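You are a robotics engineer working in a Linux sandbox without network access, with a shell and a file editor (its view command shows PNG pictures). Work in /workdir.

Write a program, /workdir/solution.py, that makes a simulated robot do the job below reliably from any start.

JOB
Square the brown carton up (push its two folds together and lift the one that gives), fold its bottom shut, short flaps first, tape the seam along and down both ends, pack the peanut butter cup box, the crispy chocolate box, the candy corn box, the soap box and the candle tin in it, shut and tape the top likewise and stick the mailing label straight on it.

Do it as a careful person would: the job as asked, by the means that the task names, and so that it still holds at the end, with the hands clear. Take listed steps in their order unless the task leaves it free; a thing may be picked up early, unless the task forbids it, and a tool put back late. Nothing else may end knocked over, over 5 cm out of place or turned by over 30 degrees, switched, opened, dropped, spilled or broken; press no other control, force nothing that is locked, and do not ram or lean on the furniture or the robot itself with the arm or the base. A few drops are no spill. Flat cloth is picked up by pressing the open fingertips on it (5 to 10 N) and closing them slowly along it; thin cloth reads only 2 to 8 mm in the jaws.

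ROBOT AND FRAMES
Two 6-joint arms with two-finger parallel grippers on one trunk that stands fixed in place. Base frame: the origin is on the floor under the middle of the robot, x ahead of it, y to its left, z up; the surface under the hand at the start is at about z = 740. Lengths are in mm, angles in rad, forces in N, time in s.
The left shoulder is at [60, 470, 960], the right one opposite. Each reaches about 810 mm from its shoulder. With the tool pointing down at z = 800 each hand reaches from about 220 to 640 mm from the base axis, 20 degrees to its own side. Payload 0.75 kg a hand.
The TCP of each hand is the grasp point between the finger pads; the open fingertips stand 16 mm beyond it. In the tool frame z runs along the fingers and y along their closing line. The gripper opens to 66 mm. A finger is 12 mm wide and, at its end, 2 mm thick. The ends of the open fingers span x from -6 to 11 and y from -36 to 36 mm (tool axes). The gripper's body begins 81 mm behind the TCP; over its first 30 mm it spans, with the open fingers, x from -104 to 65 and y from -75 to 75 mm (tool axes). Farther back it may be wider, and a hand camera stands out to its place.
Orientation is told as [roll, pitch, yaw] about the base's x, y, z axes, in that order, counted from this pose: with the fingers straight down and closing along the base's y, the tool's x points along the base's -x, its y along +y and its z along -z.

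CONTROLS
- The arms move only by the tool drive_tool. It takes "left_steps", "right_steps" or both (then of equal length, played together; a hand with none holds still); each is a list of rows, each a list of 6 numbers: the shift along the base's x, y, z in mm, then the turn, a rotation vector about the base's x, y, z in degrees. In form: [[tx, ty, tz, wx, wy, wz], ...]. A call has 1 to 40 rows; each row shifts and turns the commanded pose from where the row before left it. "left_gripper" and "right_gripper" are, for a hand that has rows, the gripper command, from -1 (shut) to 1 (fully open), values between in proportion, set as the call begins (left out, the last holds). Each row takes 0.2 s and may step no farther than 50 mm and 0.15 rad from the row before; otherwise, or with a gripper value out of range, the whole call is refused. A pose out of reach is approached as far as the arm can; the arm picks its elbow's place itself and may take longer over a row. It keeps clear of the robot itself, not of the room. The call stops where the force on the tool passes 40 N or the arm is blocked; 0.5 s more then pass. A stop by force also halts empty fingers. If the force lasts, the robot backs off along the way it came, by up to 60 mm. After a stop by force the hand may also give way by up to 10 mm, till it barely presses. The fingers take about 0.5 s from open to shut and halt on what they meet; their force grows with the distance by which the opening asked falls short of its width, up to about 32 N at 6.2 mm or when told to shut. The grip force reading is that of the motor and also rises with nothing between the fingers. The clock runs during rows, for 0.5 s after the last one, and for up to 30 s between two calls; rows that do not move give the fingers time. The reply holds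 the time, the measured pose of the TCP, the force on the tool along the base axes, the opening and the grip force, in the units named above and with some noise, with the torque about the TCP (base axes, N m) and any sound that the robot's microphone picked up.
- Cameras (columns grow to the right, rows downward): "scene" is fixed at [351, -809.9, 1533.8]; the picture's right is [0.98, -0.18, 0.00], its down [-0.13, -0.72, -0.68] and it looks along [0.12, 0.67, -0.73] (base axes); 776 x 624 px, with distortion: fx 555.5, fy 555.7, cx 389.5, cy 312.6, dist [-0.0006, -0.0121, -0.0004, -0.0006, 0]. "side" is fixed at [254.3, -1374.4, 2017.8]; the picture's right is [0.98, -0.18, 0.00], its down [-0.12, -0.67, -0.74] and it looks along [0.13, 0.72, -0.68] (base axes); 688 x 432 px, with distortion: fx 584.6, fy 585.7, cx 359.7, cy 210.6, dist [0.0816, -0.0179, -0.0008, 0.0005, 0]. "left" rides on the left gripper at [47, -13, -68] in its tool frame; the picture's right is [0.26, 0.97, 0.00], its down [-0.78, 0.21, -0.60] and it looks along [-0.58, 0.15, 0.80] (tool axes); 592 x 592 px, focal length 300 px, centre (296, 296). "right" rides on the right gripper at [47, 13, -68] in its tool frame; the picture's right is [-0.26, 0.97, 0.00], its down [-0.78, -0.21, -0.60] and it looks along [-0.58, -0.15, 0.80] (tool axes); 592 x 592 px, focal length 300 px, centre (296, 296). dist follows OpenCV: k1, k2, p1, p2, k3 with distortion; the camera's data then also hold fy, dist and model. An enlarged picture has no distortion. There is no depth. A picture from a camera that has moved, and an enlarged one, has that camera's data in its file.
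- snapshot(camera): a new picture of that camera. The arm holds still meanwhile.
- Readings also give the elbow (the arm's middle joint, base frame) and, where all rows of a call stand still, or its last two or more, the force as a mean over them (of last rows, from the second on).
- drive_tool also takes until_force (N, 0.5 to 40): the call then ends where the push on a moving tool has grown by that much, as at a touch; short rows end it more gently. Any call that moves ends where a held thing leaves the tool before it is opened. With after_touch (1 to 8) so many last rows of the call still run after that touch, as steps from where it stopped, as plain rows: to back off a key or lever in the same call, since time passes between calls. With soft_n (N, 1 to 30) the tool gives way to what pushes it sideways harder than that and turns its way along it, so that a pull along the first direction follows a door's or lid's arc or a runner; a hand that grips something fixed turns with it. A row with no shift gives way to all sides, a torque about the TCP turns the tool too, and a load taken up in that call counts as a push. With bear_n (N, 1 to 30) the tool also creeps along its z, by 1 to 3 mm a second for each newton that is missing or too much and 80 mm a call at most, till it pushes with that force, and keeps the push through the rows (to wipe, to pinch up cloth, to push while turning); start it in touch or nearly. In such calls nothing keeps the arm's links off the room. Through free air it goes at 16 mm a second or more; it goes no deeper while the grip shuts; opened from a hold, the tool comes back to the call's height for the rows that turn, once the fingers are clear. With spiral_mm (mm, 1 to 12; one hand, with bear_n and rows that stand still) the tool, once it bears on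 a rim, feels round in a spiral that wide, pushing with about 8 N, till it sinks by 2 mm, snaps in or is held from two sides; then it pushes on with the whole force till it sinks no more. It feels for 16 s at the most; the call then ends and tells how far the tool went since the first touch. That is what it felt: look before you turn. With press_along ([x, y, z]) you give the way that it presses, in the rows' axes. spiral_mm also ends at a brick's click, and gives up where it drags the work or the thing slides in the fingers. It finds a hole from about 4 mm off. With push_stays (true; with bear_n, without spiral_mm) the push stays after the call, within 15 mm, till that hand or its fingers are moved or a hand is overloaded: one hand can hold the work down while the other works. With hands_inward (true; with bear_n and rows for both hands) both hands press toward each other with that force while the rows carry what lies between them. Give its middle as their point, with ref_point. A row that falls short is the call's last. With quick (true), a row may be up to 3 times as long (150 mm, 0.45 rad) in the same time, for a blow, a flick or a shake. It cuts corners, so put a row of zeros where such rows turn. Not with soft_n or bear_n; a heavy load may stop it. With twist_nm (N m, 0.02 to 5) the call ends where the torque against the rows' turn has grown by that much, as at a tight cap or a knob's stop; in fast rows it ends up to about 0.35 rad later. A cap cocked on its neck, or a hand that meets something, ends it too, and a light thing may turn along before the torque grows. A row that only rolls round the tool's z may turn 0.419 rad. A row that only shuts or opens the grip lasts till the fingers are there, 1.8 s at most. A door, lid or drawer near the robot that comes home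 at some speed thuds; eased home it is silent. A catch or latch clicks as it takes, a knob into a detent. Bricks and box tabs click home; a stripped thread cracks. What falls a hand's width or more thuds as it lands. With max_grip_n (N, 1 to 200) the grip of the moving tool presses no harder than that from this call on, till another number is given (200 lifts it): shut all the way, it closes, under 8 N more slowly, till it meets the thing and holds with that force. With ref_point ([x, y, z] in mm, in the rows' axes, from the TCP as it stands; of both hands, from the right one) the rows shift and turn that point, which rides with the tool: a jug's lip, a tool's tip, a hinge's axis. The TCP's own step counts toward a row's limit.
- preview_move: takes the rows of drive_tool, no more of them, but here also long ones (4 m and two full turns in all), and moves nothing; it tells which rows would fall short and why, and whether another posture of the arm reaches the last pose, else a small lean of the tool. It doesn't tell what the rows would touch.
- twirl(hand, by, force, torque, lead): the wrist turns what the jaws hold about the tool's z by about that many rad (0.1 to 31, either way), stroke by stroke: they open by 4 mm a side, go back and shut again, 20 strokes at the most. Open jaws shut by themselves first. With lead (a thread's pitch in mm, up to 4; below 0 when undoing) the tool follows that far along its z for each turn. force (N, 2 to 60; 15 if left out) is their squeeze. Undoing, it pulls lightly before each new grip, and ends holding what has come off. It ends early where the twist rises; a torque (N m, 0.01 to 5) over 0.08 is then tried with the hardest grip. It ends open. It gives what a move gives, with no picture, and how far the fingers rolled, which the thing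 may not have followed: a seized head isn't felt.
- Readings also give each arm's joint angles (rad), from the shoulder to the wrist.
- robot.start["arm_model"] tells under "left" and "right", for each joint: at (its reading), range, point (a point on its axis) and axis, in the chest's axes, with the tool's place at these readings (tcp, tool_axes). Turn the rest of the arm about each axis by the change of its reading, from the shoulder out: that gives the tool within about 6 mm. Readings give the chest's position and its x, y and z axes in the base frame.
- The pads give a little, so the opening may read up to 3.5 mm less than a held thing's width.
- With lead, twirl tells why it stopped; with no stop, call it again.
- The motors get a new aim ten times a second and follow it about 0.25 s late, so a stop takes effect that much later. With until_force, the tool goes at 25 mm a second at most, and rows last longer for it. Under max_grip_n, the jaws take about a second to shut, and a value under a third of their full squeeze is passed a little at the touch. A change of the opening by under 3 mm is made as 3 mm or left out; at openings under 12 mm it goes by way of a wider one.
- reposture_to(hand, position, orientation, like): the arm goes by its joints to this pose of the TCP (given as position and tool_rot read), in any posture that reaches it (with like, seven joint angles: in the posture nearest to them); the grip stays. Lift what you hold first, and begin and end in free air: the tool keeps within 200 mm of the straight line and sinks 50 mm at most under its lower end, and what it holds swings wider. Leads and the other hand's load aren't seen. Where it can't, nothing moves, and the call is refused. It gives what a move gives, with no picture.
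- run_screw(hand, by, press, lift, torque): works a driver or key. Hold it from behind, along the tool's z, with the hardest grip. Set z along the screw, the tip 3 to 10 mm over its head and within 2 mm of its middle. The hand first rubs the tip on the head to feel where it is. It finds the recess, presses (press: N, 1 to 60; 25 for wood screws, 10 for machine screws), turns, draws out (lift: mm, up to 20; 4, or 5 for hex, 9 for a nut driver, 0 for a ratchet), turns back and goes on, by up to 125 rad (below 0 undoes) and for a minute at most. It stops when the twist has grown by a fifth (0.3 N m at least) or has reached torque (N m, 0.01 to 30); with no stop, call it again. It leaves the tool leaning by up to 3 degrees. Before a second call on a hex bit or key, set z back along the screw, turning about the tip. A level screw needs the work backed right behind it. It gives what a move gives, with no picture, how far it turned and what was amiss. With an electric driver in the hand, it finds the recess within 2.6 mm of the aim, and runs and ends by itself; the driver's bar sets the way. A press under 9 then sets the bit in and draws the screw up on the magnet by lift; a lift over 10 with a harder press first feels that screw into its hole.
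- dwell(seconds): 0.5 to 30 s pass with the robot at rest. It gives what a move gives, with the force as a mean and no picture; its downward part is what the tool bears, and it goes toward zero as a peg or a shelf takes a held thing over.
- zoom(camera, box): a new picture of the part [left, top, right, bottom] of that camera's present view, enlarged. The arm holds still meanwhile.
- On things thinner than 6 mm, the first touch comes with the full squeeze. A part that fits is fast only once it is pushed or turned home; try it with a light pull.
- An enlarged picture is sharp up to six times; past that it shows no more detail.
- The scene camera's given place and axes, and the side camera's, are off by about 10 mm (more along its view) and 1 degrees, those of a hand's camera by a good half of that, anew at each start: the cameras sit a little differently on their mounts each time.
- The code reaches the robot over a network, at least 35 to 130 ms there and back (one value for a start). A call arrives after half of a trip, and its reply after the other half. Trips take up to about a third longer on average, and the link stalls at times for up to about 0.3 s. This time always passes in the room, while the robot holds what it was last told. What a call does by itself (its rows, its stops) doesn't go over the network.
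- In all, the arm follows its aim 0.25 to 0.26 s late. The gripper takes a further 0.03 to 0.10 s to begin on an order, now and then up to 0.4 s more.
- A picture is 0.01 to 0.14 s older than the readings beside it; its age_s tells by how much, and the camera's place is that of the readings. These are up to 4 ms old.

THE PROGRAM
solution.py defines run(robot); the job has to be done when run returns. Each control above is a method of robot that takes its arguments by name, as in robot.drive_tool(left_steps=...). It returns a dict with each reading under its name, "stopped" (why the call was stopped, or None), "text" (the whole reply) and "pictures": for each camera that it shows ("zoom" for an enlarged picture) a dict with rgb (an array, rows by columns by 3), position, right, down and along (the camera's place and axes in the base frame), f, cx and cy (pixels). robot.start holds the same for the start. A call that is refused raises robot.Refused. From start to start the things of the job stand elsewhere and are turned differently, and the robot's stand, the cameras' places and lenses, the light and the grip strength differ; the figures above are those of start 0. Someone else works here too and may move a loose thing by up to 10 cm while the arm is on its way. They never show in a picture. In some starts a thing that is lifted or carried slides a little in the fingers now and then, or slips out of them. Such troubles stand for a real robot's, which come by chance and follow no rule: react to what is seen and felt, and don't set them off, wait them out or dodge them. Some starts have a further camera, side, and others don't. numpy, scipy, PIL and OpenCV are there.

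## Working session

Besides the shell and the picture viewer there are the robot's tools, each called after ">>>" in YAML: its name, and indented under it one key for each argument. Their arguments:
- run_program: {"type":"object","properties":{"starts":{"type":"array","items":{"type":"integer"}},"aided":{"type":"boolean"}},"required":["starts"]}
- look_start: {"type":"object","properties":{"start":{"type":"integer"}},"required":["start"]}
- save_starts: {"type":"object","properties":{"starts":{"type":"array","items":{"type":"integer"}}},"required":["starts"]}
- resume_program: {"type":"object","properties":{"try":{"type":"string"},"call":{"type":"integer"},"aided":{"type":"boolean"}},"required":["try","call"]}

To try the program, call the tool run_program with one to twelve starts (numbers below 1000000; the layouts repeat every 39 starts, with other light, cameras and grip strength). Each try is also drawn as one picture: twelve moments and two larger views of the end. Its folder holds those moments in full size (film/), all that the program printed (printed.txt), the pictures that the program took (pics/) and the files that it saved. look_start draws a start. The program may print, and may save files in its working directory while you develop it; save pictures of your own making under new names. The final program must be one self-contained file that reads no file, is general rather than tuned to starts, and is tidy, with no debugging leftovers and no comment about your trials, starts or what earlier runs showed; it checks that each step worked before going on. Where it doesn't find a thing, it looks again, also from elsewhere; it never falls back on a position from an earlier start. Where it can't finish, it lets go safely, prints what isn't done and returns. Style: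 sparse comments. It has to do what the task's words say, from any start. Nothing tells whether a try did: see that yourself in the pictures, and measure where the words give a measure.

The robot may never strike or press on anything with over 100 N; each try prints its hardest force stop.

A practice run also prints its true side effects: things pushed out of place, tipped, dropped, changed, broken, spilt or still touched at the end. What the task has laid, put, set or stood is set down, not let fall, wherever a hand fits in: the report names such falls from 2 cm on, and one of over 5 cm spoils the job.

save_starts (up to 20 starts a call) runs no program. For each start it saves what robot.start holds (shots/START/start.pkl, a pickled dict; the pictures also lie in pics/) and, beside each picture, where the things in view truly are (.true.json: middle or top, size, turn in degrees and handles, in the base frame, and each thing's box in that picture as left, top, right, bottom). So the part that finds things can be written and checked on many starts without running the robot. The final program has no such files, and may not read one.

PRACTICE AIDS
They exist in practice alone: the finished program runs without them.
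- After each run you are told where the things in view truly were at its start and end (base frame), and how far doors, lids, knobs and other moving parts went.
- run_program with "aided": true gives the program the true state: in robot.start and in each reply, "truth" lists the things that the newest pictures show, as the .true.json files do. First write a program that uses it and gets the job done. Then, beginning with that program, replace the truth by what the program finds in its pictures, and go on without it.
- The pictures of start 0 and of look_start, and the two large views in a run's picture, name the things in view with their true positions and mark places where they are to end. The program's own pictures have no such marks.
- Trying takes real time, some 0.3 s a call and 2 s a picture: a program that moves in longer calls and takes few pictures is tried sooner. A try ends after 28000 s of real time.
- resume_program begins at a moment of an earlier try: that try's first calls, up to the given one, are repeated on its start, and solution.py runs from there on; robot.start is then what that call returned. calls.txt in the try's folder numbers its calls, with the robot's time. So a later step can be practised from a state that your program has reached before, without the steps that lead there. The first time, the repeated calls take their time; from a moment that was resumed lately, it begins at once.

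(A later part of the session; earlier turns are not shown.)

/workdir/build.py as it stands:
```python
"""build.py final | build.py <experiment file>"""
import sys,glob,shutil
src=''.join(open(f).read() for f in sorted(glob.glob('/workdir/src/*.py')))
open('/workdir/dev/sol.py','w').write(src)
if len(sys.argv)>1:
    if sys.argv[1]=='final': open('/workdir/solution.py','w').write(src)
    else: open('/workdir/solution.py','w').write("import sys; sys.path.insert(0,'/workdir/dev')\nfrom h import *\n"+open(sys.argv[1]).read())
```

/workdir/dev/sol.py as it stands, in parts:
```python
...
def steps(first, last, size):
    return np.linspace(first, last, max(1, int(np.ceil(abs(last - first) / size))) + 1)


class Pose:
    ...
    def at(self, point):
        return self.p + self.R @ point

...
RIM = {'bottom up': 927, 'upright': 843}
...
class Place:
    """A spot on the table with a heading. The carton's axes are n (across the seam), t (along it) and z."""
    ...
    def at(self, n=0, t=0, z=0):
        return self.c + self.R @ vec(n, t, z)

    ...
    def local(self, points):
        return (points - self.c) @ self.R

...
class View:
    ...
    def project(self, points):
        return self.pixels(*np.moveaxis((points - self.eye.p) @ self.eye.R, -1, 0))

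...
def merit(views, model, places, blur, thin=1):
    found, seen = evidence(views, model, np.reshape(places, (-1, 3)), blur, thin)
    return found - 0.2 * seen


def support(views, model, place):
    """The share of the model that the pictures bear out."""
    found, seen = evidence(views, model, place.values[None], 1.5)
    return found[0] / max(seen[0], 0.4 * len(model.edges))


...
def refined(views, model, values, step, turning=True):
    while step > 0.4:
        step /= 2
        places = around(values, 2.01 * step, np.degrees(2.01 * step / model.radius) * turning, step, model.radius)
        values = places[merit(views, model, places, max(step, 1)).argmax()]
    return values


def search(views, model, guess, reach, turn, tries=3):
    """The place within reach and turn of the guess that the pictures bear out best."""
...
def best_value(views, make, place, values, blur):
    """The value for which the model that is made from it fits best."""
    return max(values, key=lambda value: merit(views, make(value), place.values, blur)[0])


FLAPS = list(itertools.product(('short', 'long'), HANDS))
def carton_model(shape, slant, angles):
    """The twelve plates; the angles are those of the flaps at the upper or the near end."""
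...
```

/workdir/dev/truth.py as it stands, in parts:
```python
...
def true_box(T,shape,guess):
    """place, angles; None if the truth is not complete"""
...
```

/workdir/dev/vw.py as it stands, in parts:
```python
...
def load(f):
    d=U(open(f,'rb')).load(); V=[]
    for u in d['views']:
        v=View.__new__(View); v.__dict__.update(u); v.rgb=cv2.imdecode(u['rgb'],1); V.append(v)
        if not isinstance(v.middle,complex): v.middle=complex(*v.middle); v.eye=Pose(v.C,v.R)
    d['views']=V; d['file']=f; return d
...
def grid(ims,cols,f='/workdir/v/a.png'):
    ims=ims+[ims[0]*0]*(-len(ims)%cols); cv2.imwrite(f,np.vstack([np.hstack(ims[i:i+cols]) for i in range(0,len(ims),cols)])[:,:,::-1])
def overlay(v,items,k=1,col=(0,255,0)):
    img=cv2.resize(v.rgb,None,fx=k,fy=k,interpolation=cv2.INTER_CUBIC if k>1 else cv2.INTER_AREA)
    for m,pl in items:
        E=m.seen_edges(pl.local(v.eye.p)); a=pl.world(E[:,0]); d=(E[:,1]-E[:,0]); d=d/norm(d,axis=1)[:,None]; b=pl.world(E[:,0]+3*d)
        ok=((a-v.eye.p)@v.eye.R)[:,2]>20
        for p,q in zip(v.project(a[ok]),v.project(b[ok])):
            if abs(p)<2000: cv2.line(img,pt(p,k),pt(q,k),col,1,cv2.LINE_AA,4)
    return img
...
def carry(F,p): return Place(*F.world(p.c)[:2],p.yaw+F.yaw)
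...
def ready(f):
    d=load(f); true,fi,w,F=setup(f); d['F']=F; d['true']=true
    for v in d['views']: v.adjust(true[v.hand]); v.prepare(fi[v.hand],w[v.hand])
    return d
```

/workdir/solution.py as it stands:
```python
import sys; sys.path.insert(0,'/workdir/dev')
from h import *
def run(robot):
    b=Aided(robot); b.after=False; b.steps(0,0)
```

```bash
cd /workdir && for r in runs/{067,082,093,097,098}_* runs/099_*; do echo $r $(ls $r/vw 2>/dev/null | sed 's/.pkl//' | tr '\n' ' '); done; cat dev/sim.py dev/ed.py
```

```text
runs/067_start16 020_things 024_carton 042_carton 054_carton 067_carton 070_carton
runs/082_start16 053_carton 066_carton 077_carton 090_carton 100_carton
runs/093_start16 101_carton 105_gun 107_gun 115_grasp 168_carton 180_carton 190_carton 203_carton 206_treat 210_treat 228_carton 230_treat 234_treat 253_carton 255_treat 259_treat 276_carton 278_treat 281_treat 298_carton 300_treat 303_treat 324_carton 337_carton
runs/097_start16 372_carton
runs/098_start16 383_carton 387_gun 389_gun 400_grasp 453_carton 456_label 468_inhand 485_carton
runs/099_start10 020_things 024_carton 035_carton 053_carton
runs/099_start22 020_things 024_carton 035_carton 053_carton 066_carton 077_carton 089_carton 102_carton 106_gun 108_gun 117_grasp 165_carton 178_carton 188_carton 201_carton 204_treat 208_treat 225_carton 227_treat 230_treat 248_carton 250_treat 254_treat 271_carton 273_treat 276_treat 280_treat 284_treat 302_carton 304_treat 307_treat 324_carton 334_carton 354_carton 364_carton 368_gun 370_gun 378_grasp 431_carton 434_label 444_inhand 463_carton
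runs/099_start35 020_things 024_carton 037_carton 054_carton 070_carton 090_carton 105_carton 117_carton 130_carton 142_carton 149_gun 151_gun 159_grasp
runs/099_start5 020_things 024_carton 034_carton 052_carton 059_carton 066_carton
"""kinematic + collision dry run of the job: sim.py [starts]"""
import sys,os; sys.path.insert(0,'/workdir/dev')
from sol import *
import sol, lay, inspect as insp
np.set_printoptions(precision=1, suppress=True, linewidth=220)
def bench(s):
    L=lay.layout(s); lab=Place(*L['label'][:2],L['tyaw']); T={t:Place(*u['centre'][:2],u['yaw']) for t,u in zip(TREATS,L['treats'])}
    return Bench(lab.moved(-199,469),[(lab.moved(-5,74),TOOL_BOARD),(T[TREATS[0]].moved(-95,-45),TREAT_BOARD)],lab.moved(135,93),lab,T),Place(*L['c'][:2],L['yaw'])
def boxpts(lo,hi,n=(3,3,2)): return np.array(list(itertools.product(*[np.linspace(a,b,k) for a,b,k in zip(lo,hi,n)])))
BODY=[((-34,-75,-100),(25,75,-72)),((-113,-25,-140),(-60,25,-92)),((25,-12,-96),(65,25,-73)),((-35,-35,-230),(35,35,-100))]
def handpts(o):
    f=[(x,s*(o/2+y),z) for s in(1,-1) for x,y,z in((-1,1.5,16),(9,1.5,16),(-14,12,-20),(17,12,-12),(-27,26,-55),(24,20,-38),(29,26,-52))]
    return np.vstack([f]+[boxpts(*b,(3,5,2) if i==0 else (3,2,3)) for i,b in enumerate(BODY)])
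GUN=np.array([ROLL_AT+(54*cos(a),54*sin(a),z) for a in range(0,360,30) for z in(-27,27)]+[(x,y,z) for x in(-294,-230) for y in(23,43) for z in(-15,15)]+[(0,0,-25),(0,0,25),(-12,25,25),(-12,25,-25)])
def depth(P,lo,hi): return np.minimum(P-lo,np.array(hi)-P).min(1).max()
class Mock:
    def __init__(s,n):
        import pickle; s.start=pickle.load(open(f'/workdir/shots/{n}/start.pkl','rb')); s.t=0; s.o=by_hand(lambda h:66); s.calls=0; s.pics=0
class Sim(Job):
    def __init__(s,n):
        s.n=n; super().__init__(Mock(n)); s.issues={}; s.B,s.flat=bench(n); s.held=None; s.notes=[]
    def where(s): return next(f'{f.function}@{f.lineno}' for f in insp.stack(0) if f.function in vars(Job) and f.function not in('approach','rise','roll','pat','look'))+':'+s.shape[:3]
    def issue(s,k,v):
        k=s.w+' '+k; s.issues[k]=max(s.issues.get(k,-1e9),v)
    def call(s,c,**k):
        s.robot.calls+=1; s.robot.t+=k.get('seconds',0); return dict(stopped=None)
    def look(s,hands=HANDS): s.robot.pics+=len(hands); return []
    def calibrate(s,v): pass
    def reposture(s,h,goal,near=None): a=s.arms[h]; a.goal=goal; a.q=a.angles=inverse(h,goal,near); a.sent=a.command(goal,a.q)
    def find_things(s,v): s.bench,s.box=s.B,s.flat
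    def find_carton(s,v,g):
        s.box=g; f=[x.function for x in insp.stack(0)]
        if 'square_up' in f: s.slant=90
        if 'tip_up' in f: s.angles={(k,h):0 for k in('short','long') for h in HANDS}; s.notes.append(f'up{g}')
        if 'twist' in f or 'slide_flat' in f or 'tip_over' in f: s.notes.append(f[2][:5]+str(g))
        if 'fold_short_flaps' in f: s.angles.update({('short',h):90 if h=='right' or s.shape!='upright' else 61 for h in HANDS})
        if 'hold_long_flaps' in f: s.angles={(k,h):53 if k=='long' else 90 for k in('short','long') for h in HANDS}
        return True
    def find_gun(s,v): return True
    find_label=find_gun
    def find_grasp(s,v): s.grasp=Grasp(8)
    def find_treat(s,t,v): s.held=t; return True
    def find_label_in_hand(s,v,spot): return spot
    def drive(s,paths,**k):
        s.w=s.where(); n=len(next(iter(paths.values()))); s.robot.t+=n*.2+.6; s.robot.calls+=1
        for h in paths:
            if h+'_gripper' in k:
                o=(k[h+'_gripper']+1)*33
                if o==0 and 'take_gun' in s.w: o=22
                if o==0 and 'pick' in s.w: o=s.held.width
                s.arms[h].opening=o
        for i in range(n):
            for h in paths:
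                a=s.arms[h]; q0=a.q; sent=a.sent; g=paths[h][i]
                q=inverse(h,g,a.q); a.goal,a.q,a.angles=g,q,q
                if np.abs(q-q0).max()>.3: s.issue(h[0]+' jump',np.abs(q-q0).max())
                if joint_room(q)<.08: s.issue(h[0]+f' limit{np.argmin(np.minimum(q-LOWEST,HIGHEST-q))+1}',-joint_room(q))
                if q[4]<.15: s.issue(h[0]+' q5',-q[4])
                if stretch(h,g)>590: s.issue(h[0]+' reach',stretch(h,g))
                M=shoulder_moment(h,q,a.loads)
                if M>1.51: s.issue(h[0]+' M',M*100)
            if s.bench is None: continue
            P={h:a.goal.p+handpts(a.opening)@a.goal.R.T for h,a in s.arms.items()}
            if s.grasp: g=s.arms['right'].goal; P['gun']=g.at(s.grasp.roller)+GUN@(g.R@s.grasp.R).T
            B=s.bench
            obs=[('platform',Place(0,0,0),(-300,-700,700),(178,700,832)),('feeder',B.label,(-33,-60,740),(85,60,821)),('card',B.label,(270,249,740),(460,669,760))]+[('card',B.label,(270+.36*z,249,740),(400,669,740+z)) for z in(70,140,200,265)]
            if not s.grasp: obs+=[('roll',B.gun,(-159,36,740),(-59,80,804)),('roll',B.gun,(-131,8,740),(-87,108,804)),('roll',B.gun,(-147,20,740),(-71,96,804)),('handle',B.gun,(-294,23,740),(-167,43,790))]
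            obs+=[(t.name[:4],p,(-t.length/2,-t.width/2,740),(t.length/2,t.width/2,746+t.height)) for t,p in B.treats.items() if not(t is s.held and s.w[:4] in('pick','pack','brin'))]
            free=[f.function for f in insp.stack(0)[:6]]
            if 'swing' in free or s.w[:4] in('take','retu','pick','brin','loca'):
                H=s.clear_height()-25; hf={'flat':(137,205),'tube':(137,124),'on its side':(137,124)}.get(s.shape,FOOTPRINT)
                if s.w[:4] not in('insp',) and s.shape!='flat' and len(paths)+(s.w[:4]!='fold')>1: obs.append(('carton',s.box,(-hf[0],-hf[1],740),(*hf,H if not(s.w[:3] in('lab','run','ret','wit')) else s.rim+2)))
            for h,p in P.items():
                if i%2 and i<n-1: continue
                for name,pl,lo,hi in obs:
                    if name=='carton' and h=='gun' and s.w[:3]=='wit': continue
                    if name in('handle','roll') and s.w[:4] in('take','retu') and h=='right': continue
                    d=depth(pl.local(p),lo,hi)
                    if d>-3: s.issue(f'{h[0]} hits {name}',d)
                if p[:,2].min()<738: s.issue(h[0]+' table',740-p[:,2].min())
                o='left' if h!='left' else 'right'; g=s.arms[o].goal; loc=(p-g.p)@g.R
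                d=max(depth(loc,*b) for b in BODY+[((-20,-s.arms[o].opening/2-12,-72),(20,s.arms[o].opening/2+12,10))])
                if d>-8: s.issue(h[0]+' hits other hand',d)
    def settle(s,*a,**k): s.robot.t+=.8; s.robot.calls+=1
if __name__=='__main__':
    import time; tot={}
    for n in [int(a) for a in sys.argv[1:] if a.isdigit()] or range(39):
        t0=time.time(); j=Sim(n)
        for st in j.STEPS[:int(os.environ.get('N',99))]: getattr(j,st)()
        if '-v' in sys.argv: print(n,f't={j.robot.t:.0f} calls={j.robot.calls} pics={j.robot.pics} cpu={time.time()-t0:.0f}',j.flat,*[x.replace(' turned','') for x in j.notes])
        for k,v in j.issues.items(): tot.setdefault(k,[]).append((v,n))
    for k,v in sorted(tot.items()): print(k,len(v),' '.join(f'{n}:{x:.3g}' for x,n in sorted(v)[::-1][:7]))
def sub(f,a,b):
    s=open(f).read(); assert a in s,(f,a); open(f,'w').write(s.replace(a,b,1))
def between(f,a,b,new):
    s=open(f).read(); i=s.index(a); j=s.index(b,i+1) if b else len(s); open(f,'w').write(s[:i]+new+s[j:])
A='/workdir/src/a_geometry.py'; B='/workdir/src/b_rig.py'; T='/workdir/src/c1_things.py'; V='/workdir/src/c2_vision.py'; P='/workdir/src/d_paths.py'; L='/workdir/src/e_plan.py'; J='/workdir/src/f_job.py'
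```

```bash
cd /workdir && python3 build.py && cat > dev/tcarton0.py <<'E'
from vw import *
ims=[]
for f in sys.argv[1:]:
    d=ready(f); r=true_box(d['truth'],d['shape'],d['guess']); w=d['truth'].get(C+' left wall',{}).get('now',2)
    box=carry(d['F'],r[0]); A={k:v for k,v in r[1].items() if k[0]!='wall'}
    print(f,d['shape'],box,w,A)
    for v in d['views']: ims.append(overlay(v,[(carton_model(d['shape'],w,A),box)],0.7))
grid(ims,4)
E
./py dev/tcarton0.py runs/099_start22/vw/{053,066,077,089,165,188}_carton.pkl
```

```text
runs/099_start22/vw/053_carton.pkl tube (418.7, -18.4) turned 1.8 92.5 {}
runs/099_start22/vw/066_carton.pkl bottom up (382.0, -0.8) turned -0.8 90.3 {('short', 'left'): -0.3, ('short', 'right'): 0.2, ('long', 'right'): 0.1, ('long', 'left'): 0.0}
runs/099_start22/vw/077_carton.pkl bottom up (382.1, -7.3) turned -0.8 89.5 {('short', 'left'): 92.9, ('short', 'right'): 93.8, ('long', 'right'): -0.2, ('long', 'left'): 0.0}
runs/099_start22/vw/089_carton.pkl bottom up (380.6, -10.3) turned 11.7 88.3 {('short', 'left'): 92.7, ('short', 'right'): 93.6, ('long', 'right'): 53.3, ('long', 'left'): 53.3}
runs/099_start22/vw/165_carton.pkl bottom up (378.3, -22.4) turned 58.2 87.7 {('short', 'left'): 92.7, ('short', 'right'): 93.5, ('long', 'right'): 90.2, ('long', 'left'): 90.3}
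runs/099_start22/vw/188_carton.pkl on its side (426.4, 16.6) turned -0.6 87.8 {}
```

View /workdir/v/a.png

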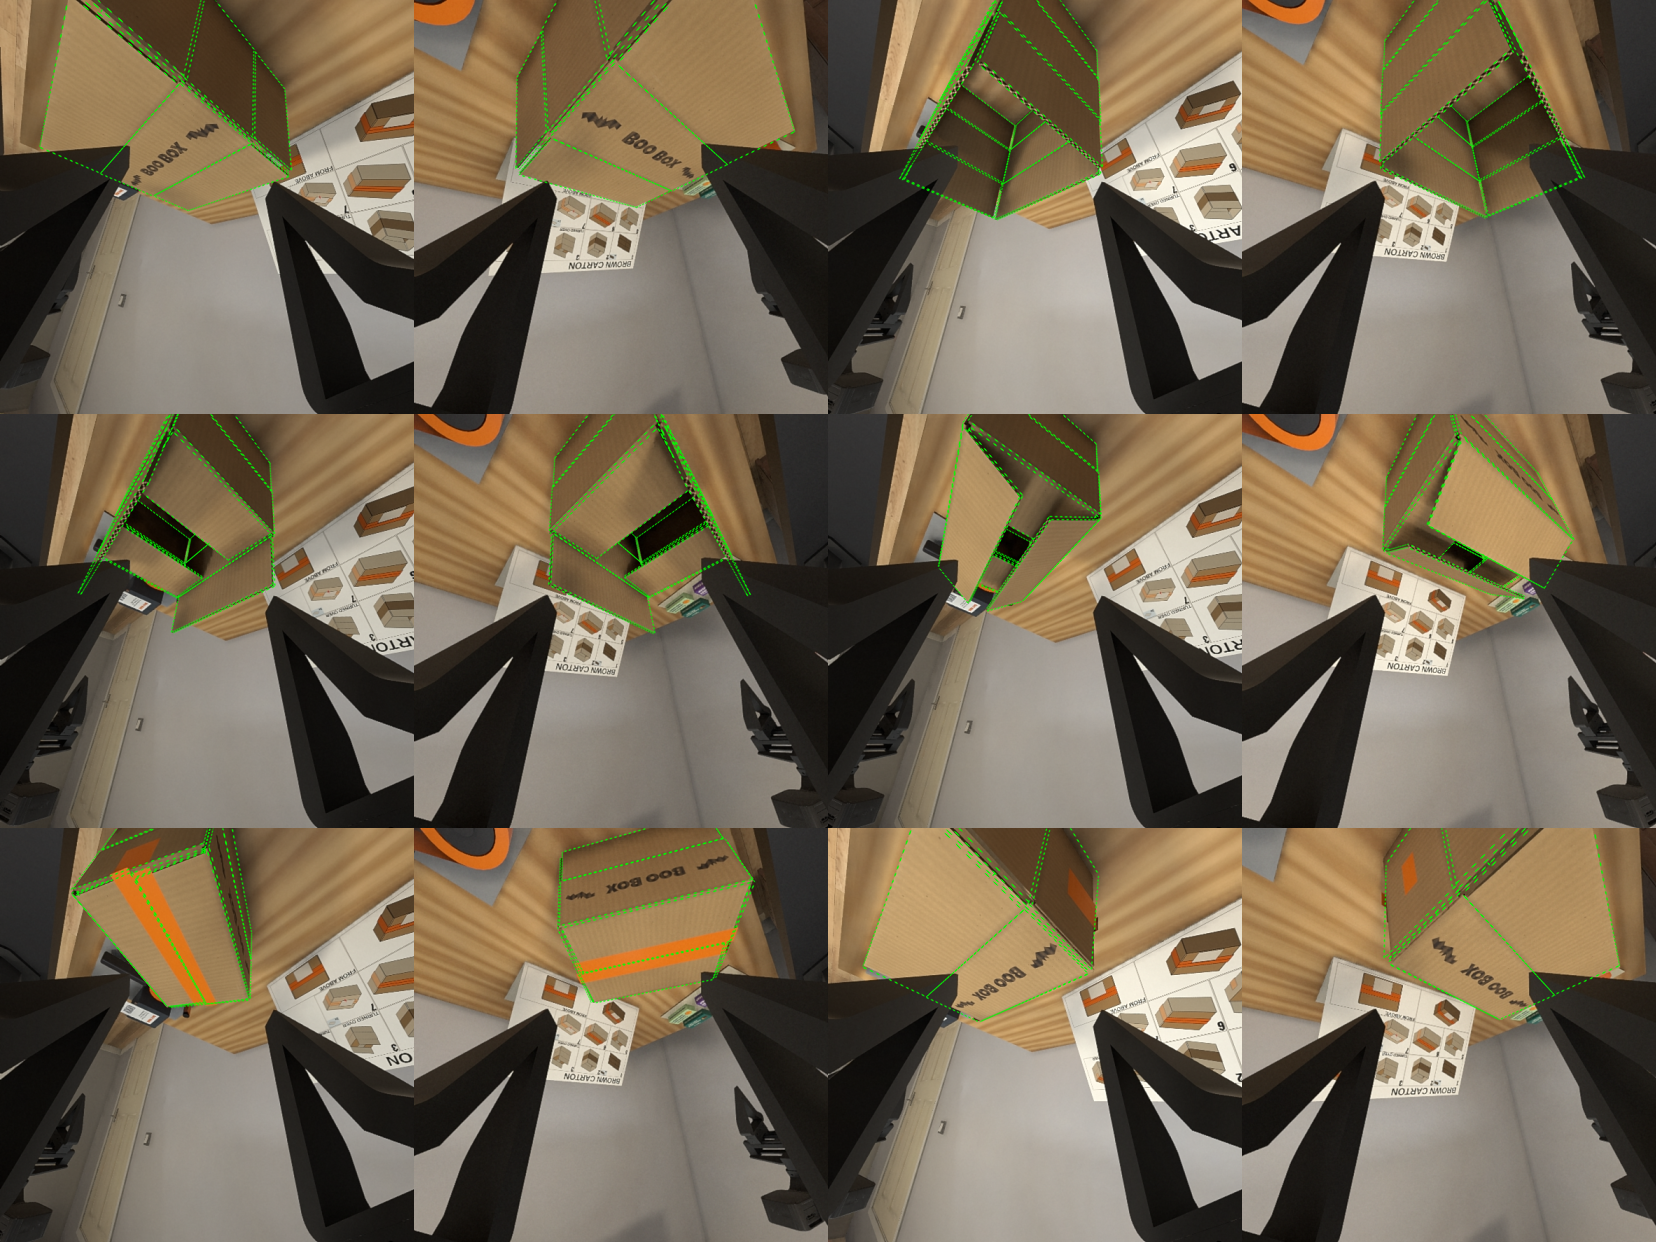

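```bash
cd /workdir && cat >> src/e2_finding.py <<'E'


Carton = collections.namedtuple('Carton', 'place shape slant angles')


def fitted_carton(views, guess, reach, turn):
    """The carton of that shape that fits best, and its merit."""
    place, shape, slant, angles = guess.place, guess.shape, guess.slant, dict(guess.angles)
    place = search(views, carton_model(shape, slant, angles), place, reach, turn)
    for blur, span, step in ((3, 120, 4), (1.5, 8, 2), (1, 2, 1)):
        for flap in FLAPS * (shape in RIM):
            angles[flap] = best_value(views, lambda angle: carton_model(shape, slant, {**angles, flap: angle}), place,
                                      steps(max(angles[flap] - span, -4), min(angles[flap] + span, 112), step), blur)
        slant = best_value(views, lambda slant: carton_model(shape, slant, angles), place,
                           steps(max(slant - 2 * step, 2), slant + 2 * step, step / 2), blur)
        model = carton_model(shape, slant, angles)
        place = Place(*refined(views, model, place.values, 2 * blur))
    return Carton(place, shape, slant, angles), merit(views, model, place.values, 1)[0], support(views, model, place)
E
python3 build.py && cat > dev/tcarton.py <<'E'
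from vw import *
for f in sys.argv[1:]:
    d=ready(f); r=true_box(d['truth'],d['shape'],d['guess']); w=d['truth'].get(C+' left wall',{}).get('now',2)
    if not r: continue
    box=carry(d['F'],r[0]); A={k:v for k,v in r[1].items() if k[0]!='wall'}; t0=time.time()
    g=Carton(carry(d['F'],d['guess']),d['shape'],2 if d['shape']=='flat' else 90,{k:d['angles'].get(k,0) for k in FLAPS})
    c,m,s=fitted_carton(d['views'],g,60,20)
    print(f[5:-11].replace('_start','/').replace('/vw',''),d['shape'][:4],'err',box.local(c.place.c)[:2],f'{c.place.yaw-box.yaw:.1f} slant {c.slant:.0f}/{w:.0f}',' '.join(f'{c.angles[k]:.0f}/{A[k]:.0f}' for k in FLAPS if k in A),f'm{m:.0f} s{s:.2f} {time.time()-t0:.1f}s',flush=True)
E
./py dev/tcarton.py runs/099_start*/vw/*_carton.pkl runs/{067,082,093,097,098}_*/vw/*_carton.pkl
```

```text
099/10/024 flat err [-0.3 -0. ] -0.2 slant 2/2  m197 s0.40 0.4s
099/10/035 flat err [ 0.5 -0.4] 0.0 slant 2/2  m195 s0.37 0.5s
099/10/053 tube err [0.5 3.6] 0.0 slant 90/92  m120 s0.49 0.5s
099/22/024 flat err [ 0.6 -0.4] -0.4 slant 2/2  m124 s0.33 0.4s
099/22/035 flat err [ 0.1 -0.7] -0.4 slant 2/2  m166 s0.37 0.4s
099/22/053 tube err [-0.2  2.8] -0.1 slant 90/92  m121 s0.53 0.5s
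099/22/066 bott err [-0.8 -0.4] 0.7 slant 90/90 1/-0 0/0 -1/0 0/0 m356 s0.44 1.6s
099/22/077 bott err [-0.3 -0.7] 0.0 slant 90/90 93/93 93/94 0/0 0/-0 m337 s0.43 1.6s
099/22/089 bott err [ 0.4 -1.1] -0.3 slant 88/88 13/93 103/94 54/53 53/53 m215 s0.41 1.6s
099/22/102 bott err [-0.   2.3] 0.2 slant 90/88 112/93 93/94 54/53 54/53 m243 s0.45 1.5s
099/22/165 bott err [-1.2  2.1] -0.0 slant 90/88 87/93 112/94 78/90 72/90 m172 s0.40 1.6s
099/22/178 bott err [-0.4 -3.4] -0.5 slant 90/88 97/92 89/93 68/90 75/90 m114 s0.32 1.6s
099/22/188 on i err [-1.   2.7] 0.1 slant 90/88  m14 s0.28 0.4s
099/22/201 upri err [ 0.2 -0.3] 0.7 slant 92/88 1/1 -1/-1 -2/-1 4/1 m250 s0.42 1.6s
099/22/225 upri err [-0.4 -0.7] 0.9 slant 92/88 1/1 0/-1 -3/-1 0/1 m250 s0.41 1.6s
099/22/248 upri err [-0.1 -0.6] 0.6 slant 92/88 1/1 -2/-1 -2/-1 0/1 m196 s0.37 1.6s
099/22/271 upri err [-0.4 -0.6] 0.8 slant 92/88 1/1 0/-1 -3/-1 0/1 m188 s0.36 1.6s
099/22/302 upri err [0.9 0.4] 0.2 slant 90/88 0/1 -2/-1 -3/-1 1/1 m147 s0.33 1.6s
099/22/324 upri err [0.9 0.7] 0.1 slant 91/88 1/1 -2/-1 -2/-1 1/1 m177 s0.35 1.6s
099/22/334 upri err [ 4.4 -0.5] 0.1 slant 92/88 60/60 93/93 2/-1 0/-0 m197 s0.38 1.6s
099/22/354 upri err [1.  0.1] -0.0 slant 92/88 28/89 93/93 54/53 51/53 m244 s0.47 1.6s
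099/22/364 upri err [ 0.1 -1.1] -0.0 slant 92/88 88/89 94/93 55/53 54/53 m231 s0.51 1.5s
099/22/431 upri err [-0.3 -3.5] 0.6 slant 90/88 98/90 52/93 112/90 72/90 m92 s0.32 1.4s
099/22/463 upri err [ 0.4 -3.8] 0.1 slant 90/88 92/90 94/93 95/90 90/90 m111 s0.35 1.4s
099/35/024 flat err [-0.3 -0. ] 0.2 slant 2/2  m216 s0.41 0.4s
099/35/037 flat err [-1.1  0.4] -0.6 slant 2/2  m188 s0.39 0.4s
099/35/054 tube err [-1.7 40.4] 0.9 slant 92/5  m-68 s0.18 0.5s
099/35/070 tube err [-22.6   1.2] 2.3 slant 88/5  m-88 s0.14 0.5s
099/35/090 tube err [-0.8  2.6] 0.1 slant 90/92  m122 s0.53 0.5s
099/35/105 bott err [-0.7 -0.6] 0.6 slant 90/91 0/0 -2/-1 -2/-0 0/0 m350 s0.47 1.6s
099/35/117 bott err [-0.1 -0.6] 0.3 slant 90/90 94/95 94/93 -1/-0 0/-1 m448 s0.51 1.6s
099/35/130 bott err [ 1.7 -4. ] 0.9 slant 90/88 85/94 86/93 -4/53 47/53 m125 s0.31 1.5s
099/35/142 bott err [-1.4  2.6] 0.3 slant 90/88 96/94 92/93 53/53 53/53 m219 s0.44 1.4s
099/5/024 flat err [0.  0.1] 0.2 slant 2/2  m204 s0.38 0.4s
099/5/034 flat err [-0.7  0.1] -0.5 slant 2/2  m179 s0.38 0.4s
067/16/024 flat err [ 0.2 -0.6] -0.0 slant 2/2  m172 s0.37 0.4s
067/16/042 tube err [26.8 73.2] 0.7 slant 88/22  m-83 s0.16 0.5s
067/16/054 bott err [-48.6 -79.1] -1.2 slant 91/22 102/0 101/-0 0/0 m-17 s0.19 1.5s
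067/16/070 bott err [-51.3 -79.4] 1.3 slant 88/22 75/0 94/-0 94/0 m-26 s0.21 1.5s
082/16/053 tube err [-0.5  4. ] -0.3 slant 90/92  m104 s0.49 0.4s
082/16/066 bott err [-0.9 -0.9] 0.8 slant 90/89 0/-0 0/-0 -1/0 0/0 m215 s0.35 1.4s
082/16/077 bott err [-0.6  0.1] -1.2 slant 90/89 95/95 93/94 -1/0 -1/0 m198 s0.33 1.4s
082/16/090 bott err [1.  0.2] -0.1 slant 88/88 94/95 111/94 54/53 52/53 m218 s0.42 1.4s
082/16/100 bott err [0.8 3.3] -0.1 slant 90/88 93/95 94/94 55/53 53/53 m189 s0.40 1.5s
093/16/101 bott err [-0.3  2.4] -0.0 slant 90/88 96/95 94/94 55/53 54/53 m182 s0.39 1.5s
093/16/168 bott err [-0.3  2.4] -0.3 slant 90/88 112/95 93/94 77/90 68/90 m146 s0.37 1.5s
093/16/180 bott err [-0.4 -2.2] -0.4 slant 90/88 98/95 94/94 95/90 88/90 m94 s0.32 1.5s
093/16/190 on i err [0.3 3.6] -0.4 slant 90/88  m-12 s0.25 0.4s
093/16/203 upri err [ 0.8 -0.2] 0.1 slant 92/88 1/0 2/0 0/1 1/1 m216 s0.39 1.5s
093/16/228 upri err [-0.1  0.1] 0.6 slant 92/88 1/0 1/0 1/1 0/1 m223 s0.40 1.5s
093/16/253 upri err [ 0.2 -0.4] -0.4 slant 92/88 1/0 2/0 0/1 2/1 m165 s0.35 1.5s
093/16/276 upri err [ 0.5 -0.3] -0.2 slant 92/88 -1/0 2/0 0/1 1/1 m180 s0.36 1.5s
093/16/298 upri err [0.2 1.6] -0.4 slant 92/88 0/0 0/0 0/1 2/1 m150 s0.33 1.5s
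093/16/324 upri err [ 0.2 -0. ] -0.2 slant 92/88 0/0 2/0 0/1 0/1 m160 s0.34 1.5s
093/16/337 upri err [ 1.5 -0.1] -0.1 slant 92/88 48/58 93/93 2/1 0/1 m136 s0.33 1.5s
097/16/372 upri err [1.3 0.3] -0.1 slant 92/88 89/89 93/93 54/53 52/53 m248 s0.50 1.5s
098/16/383 upri err [ 0.3 -0.5] -0.1 slant 92/88 88/89 94/93 55/53 54/53 m195 s0.46 1.4s
098/16/453 upri err [-0.3 -0.5] 0.0 slant 92/88 95/90 92/92 95/90 71/90 m117 s0.35 1.4s
098/16/485 upri err [-0.4 -4. ] 0.2 slant 90/88 91/90 90/92 95/90 90/90 m99 s0.34 1.4s
```

```bash
cd /workdir && cat > dev/tcarton0.py <<'E'
from vw import *
ims=[]
for f in sys.argv[1:]:
    d=ready(f); r=true_box(d['truth'],d['shape'],d['guess']); w=d['truth'].get(C+' left wall',{}).get('now',2)
    box=carry(d['F'],r[0]); A={k:v for k,v in r[1].items() if k[0]!='wall'}
    if d['shape'] in('upright',): w=180-w
    print(f,d['shape'],box,w,A)
    for v in d['views']:
        c=v.project(box.at(z=860)[None])[0]; x=int(np.clip(c.real-200,0,192))
        ims.append(overlay(v,[(carton_model(d['shape'],w,A),box)],2.2)[:int(320*2.2),int(x*2.2):int(x*2.2)+880])
grid(ims,2)
E
./py dev/tcarton0.py runs/099_start22/vw/{102,463}_carton.pkl
```

```text
runs/099_start22/vw/102_carton.pkl bottom up (376.8, -22.9) turned 57.8 87.7 {('short', 'left'): 92.7, ('short', 'right'): 93.5, ('long', 'right'): 53.1, ('long', 'left'): 53.1}
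runs/099_start22/vw/463_carton.pkl upright (378.7, -19.9) turned 56.1 92.2 {('short', 'left'): 89.9, ('short', 'right'): 92.7, ('long', 'left'): 90.2, ('long', 'right'): 90.0}
```

View /workdir/v/a.png

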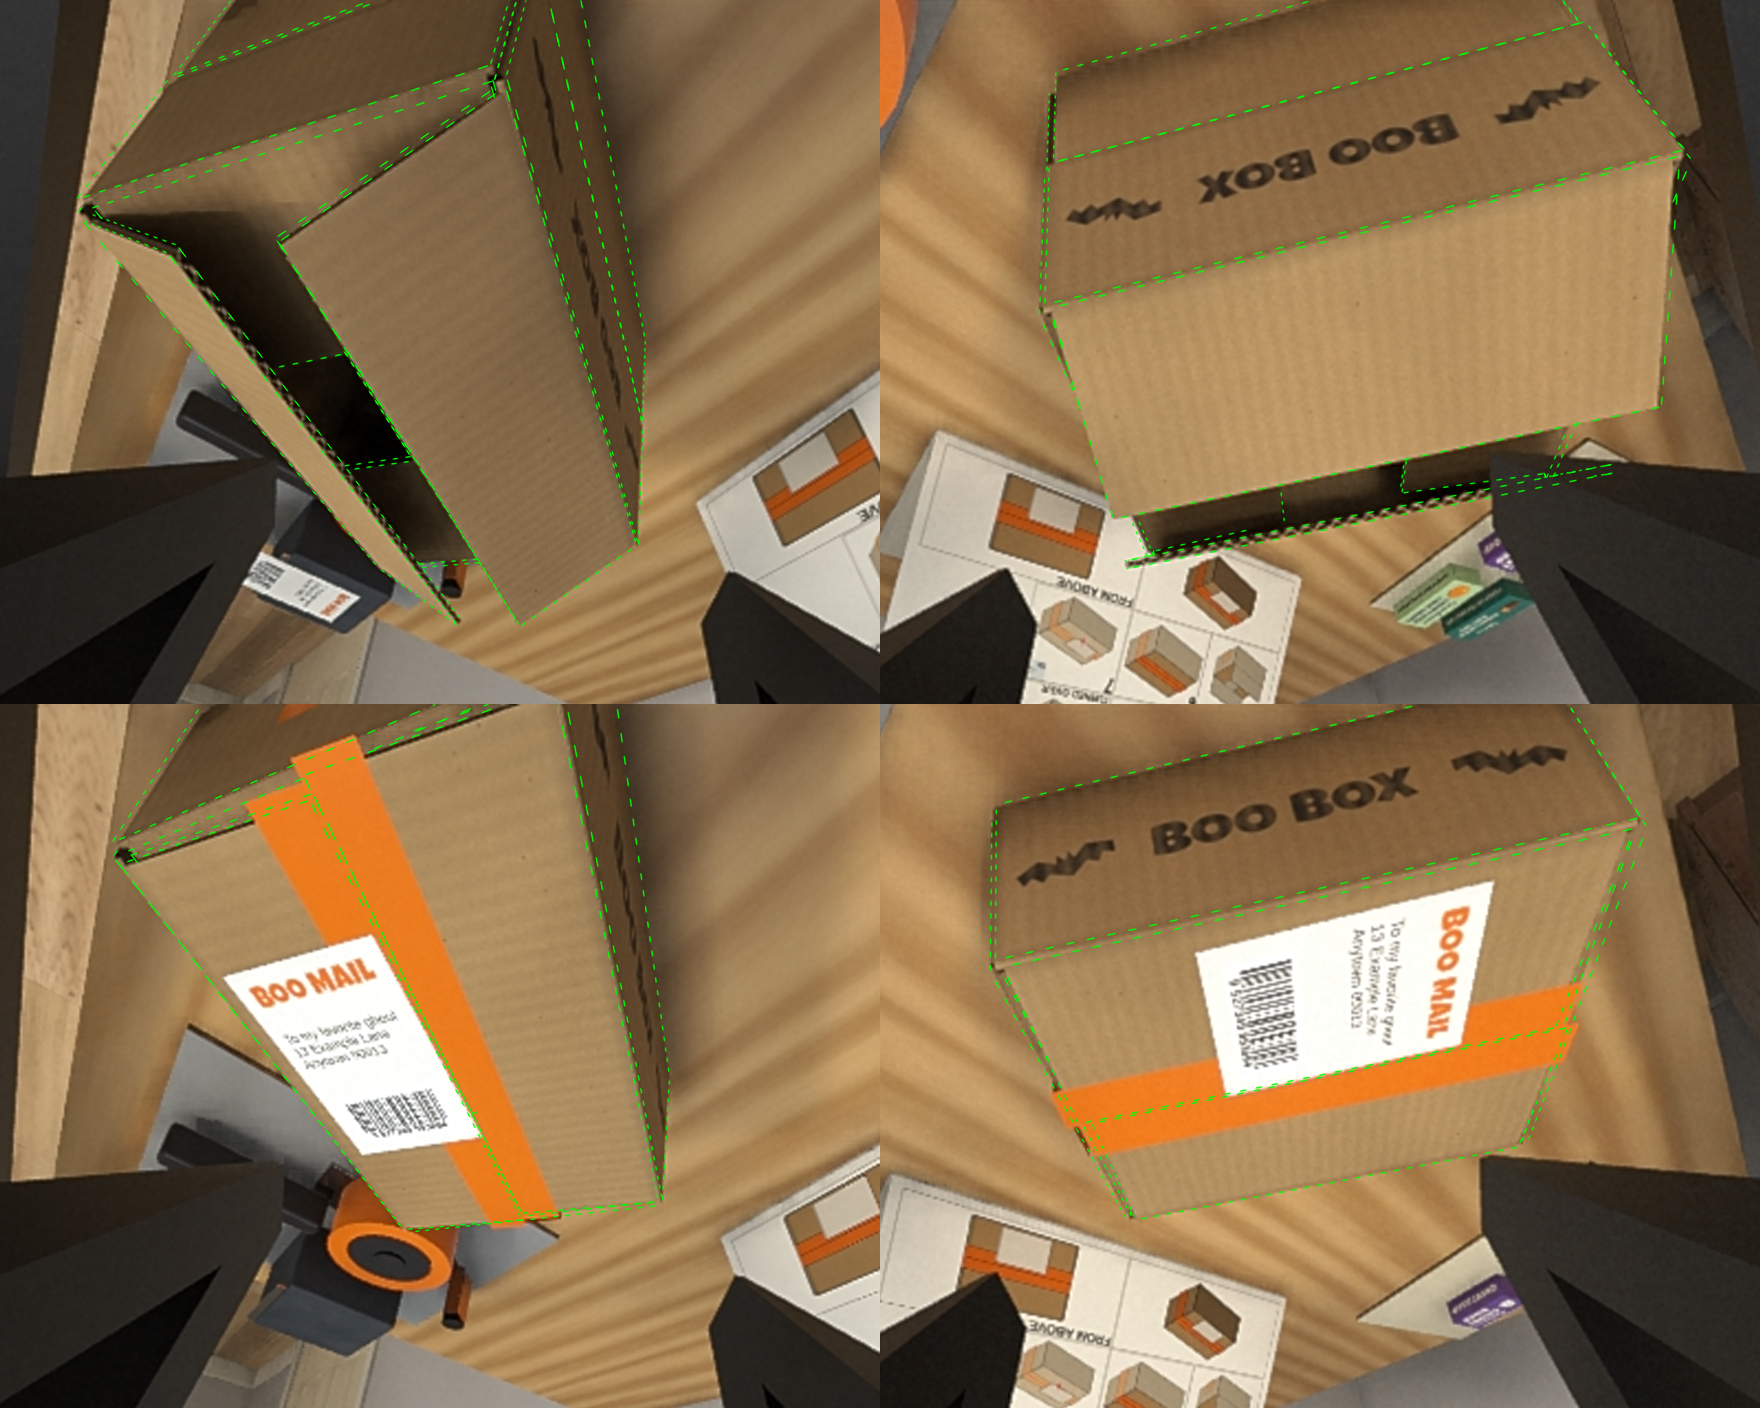

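```bash
cd /workdir && cat > dev/show.py <<'E'
from vw import *
ims=[]
for f in sys.argv[1:]:
    d=load(f)
    for v in d['views']: ims.append(v.rgb)
grid(ims,3)
E
./py dev/show.py runs/099_start22/vw/{117_grasp,444_inhand}.pkl runs/099_start35/vw/159_grasp.pkl
```

```text
(no output)
```

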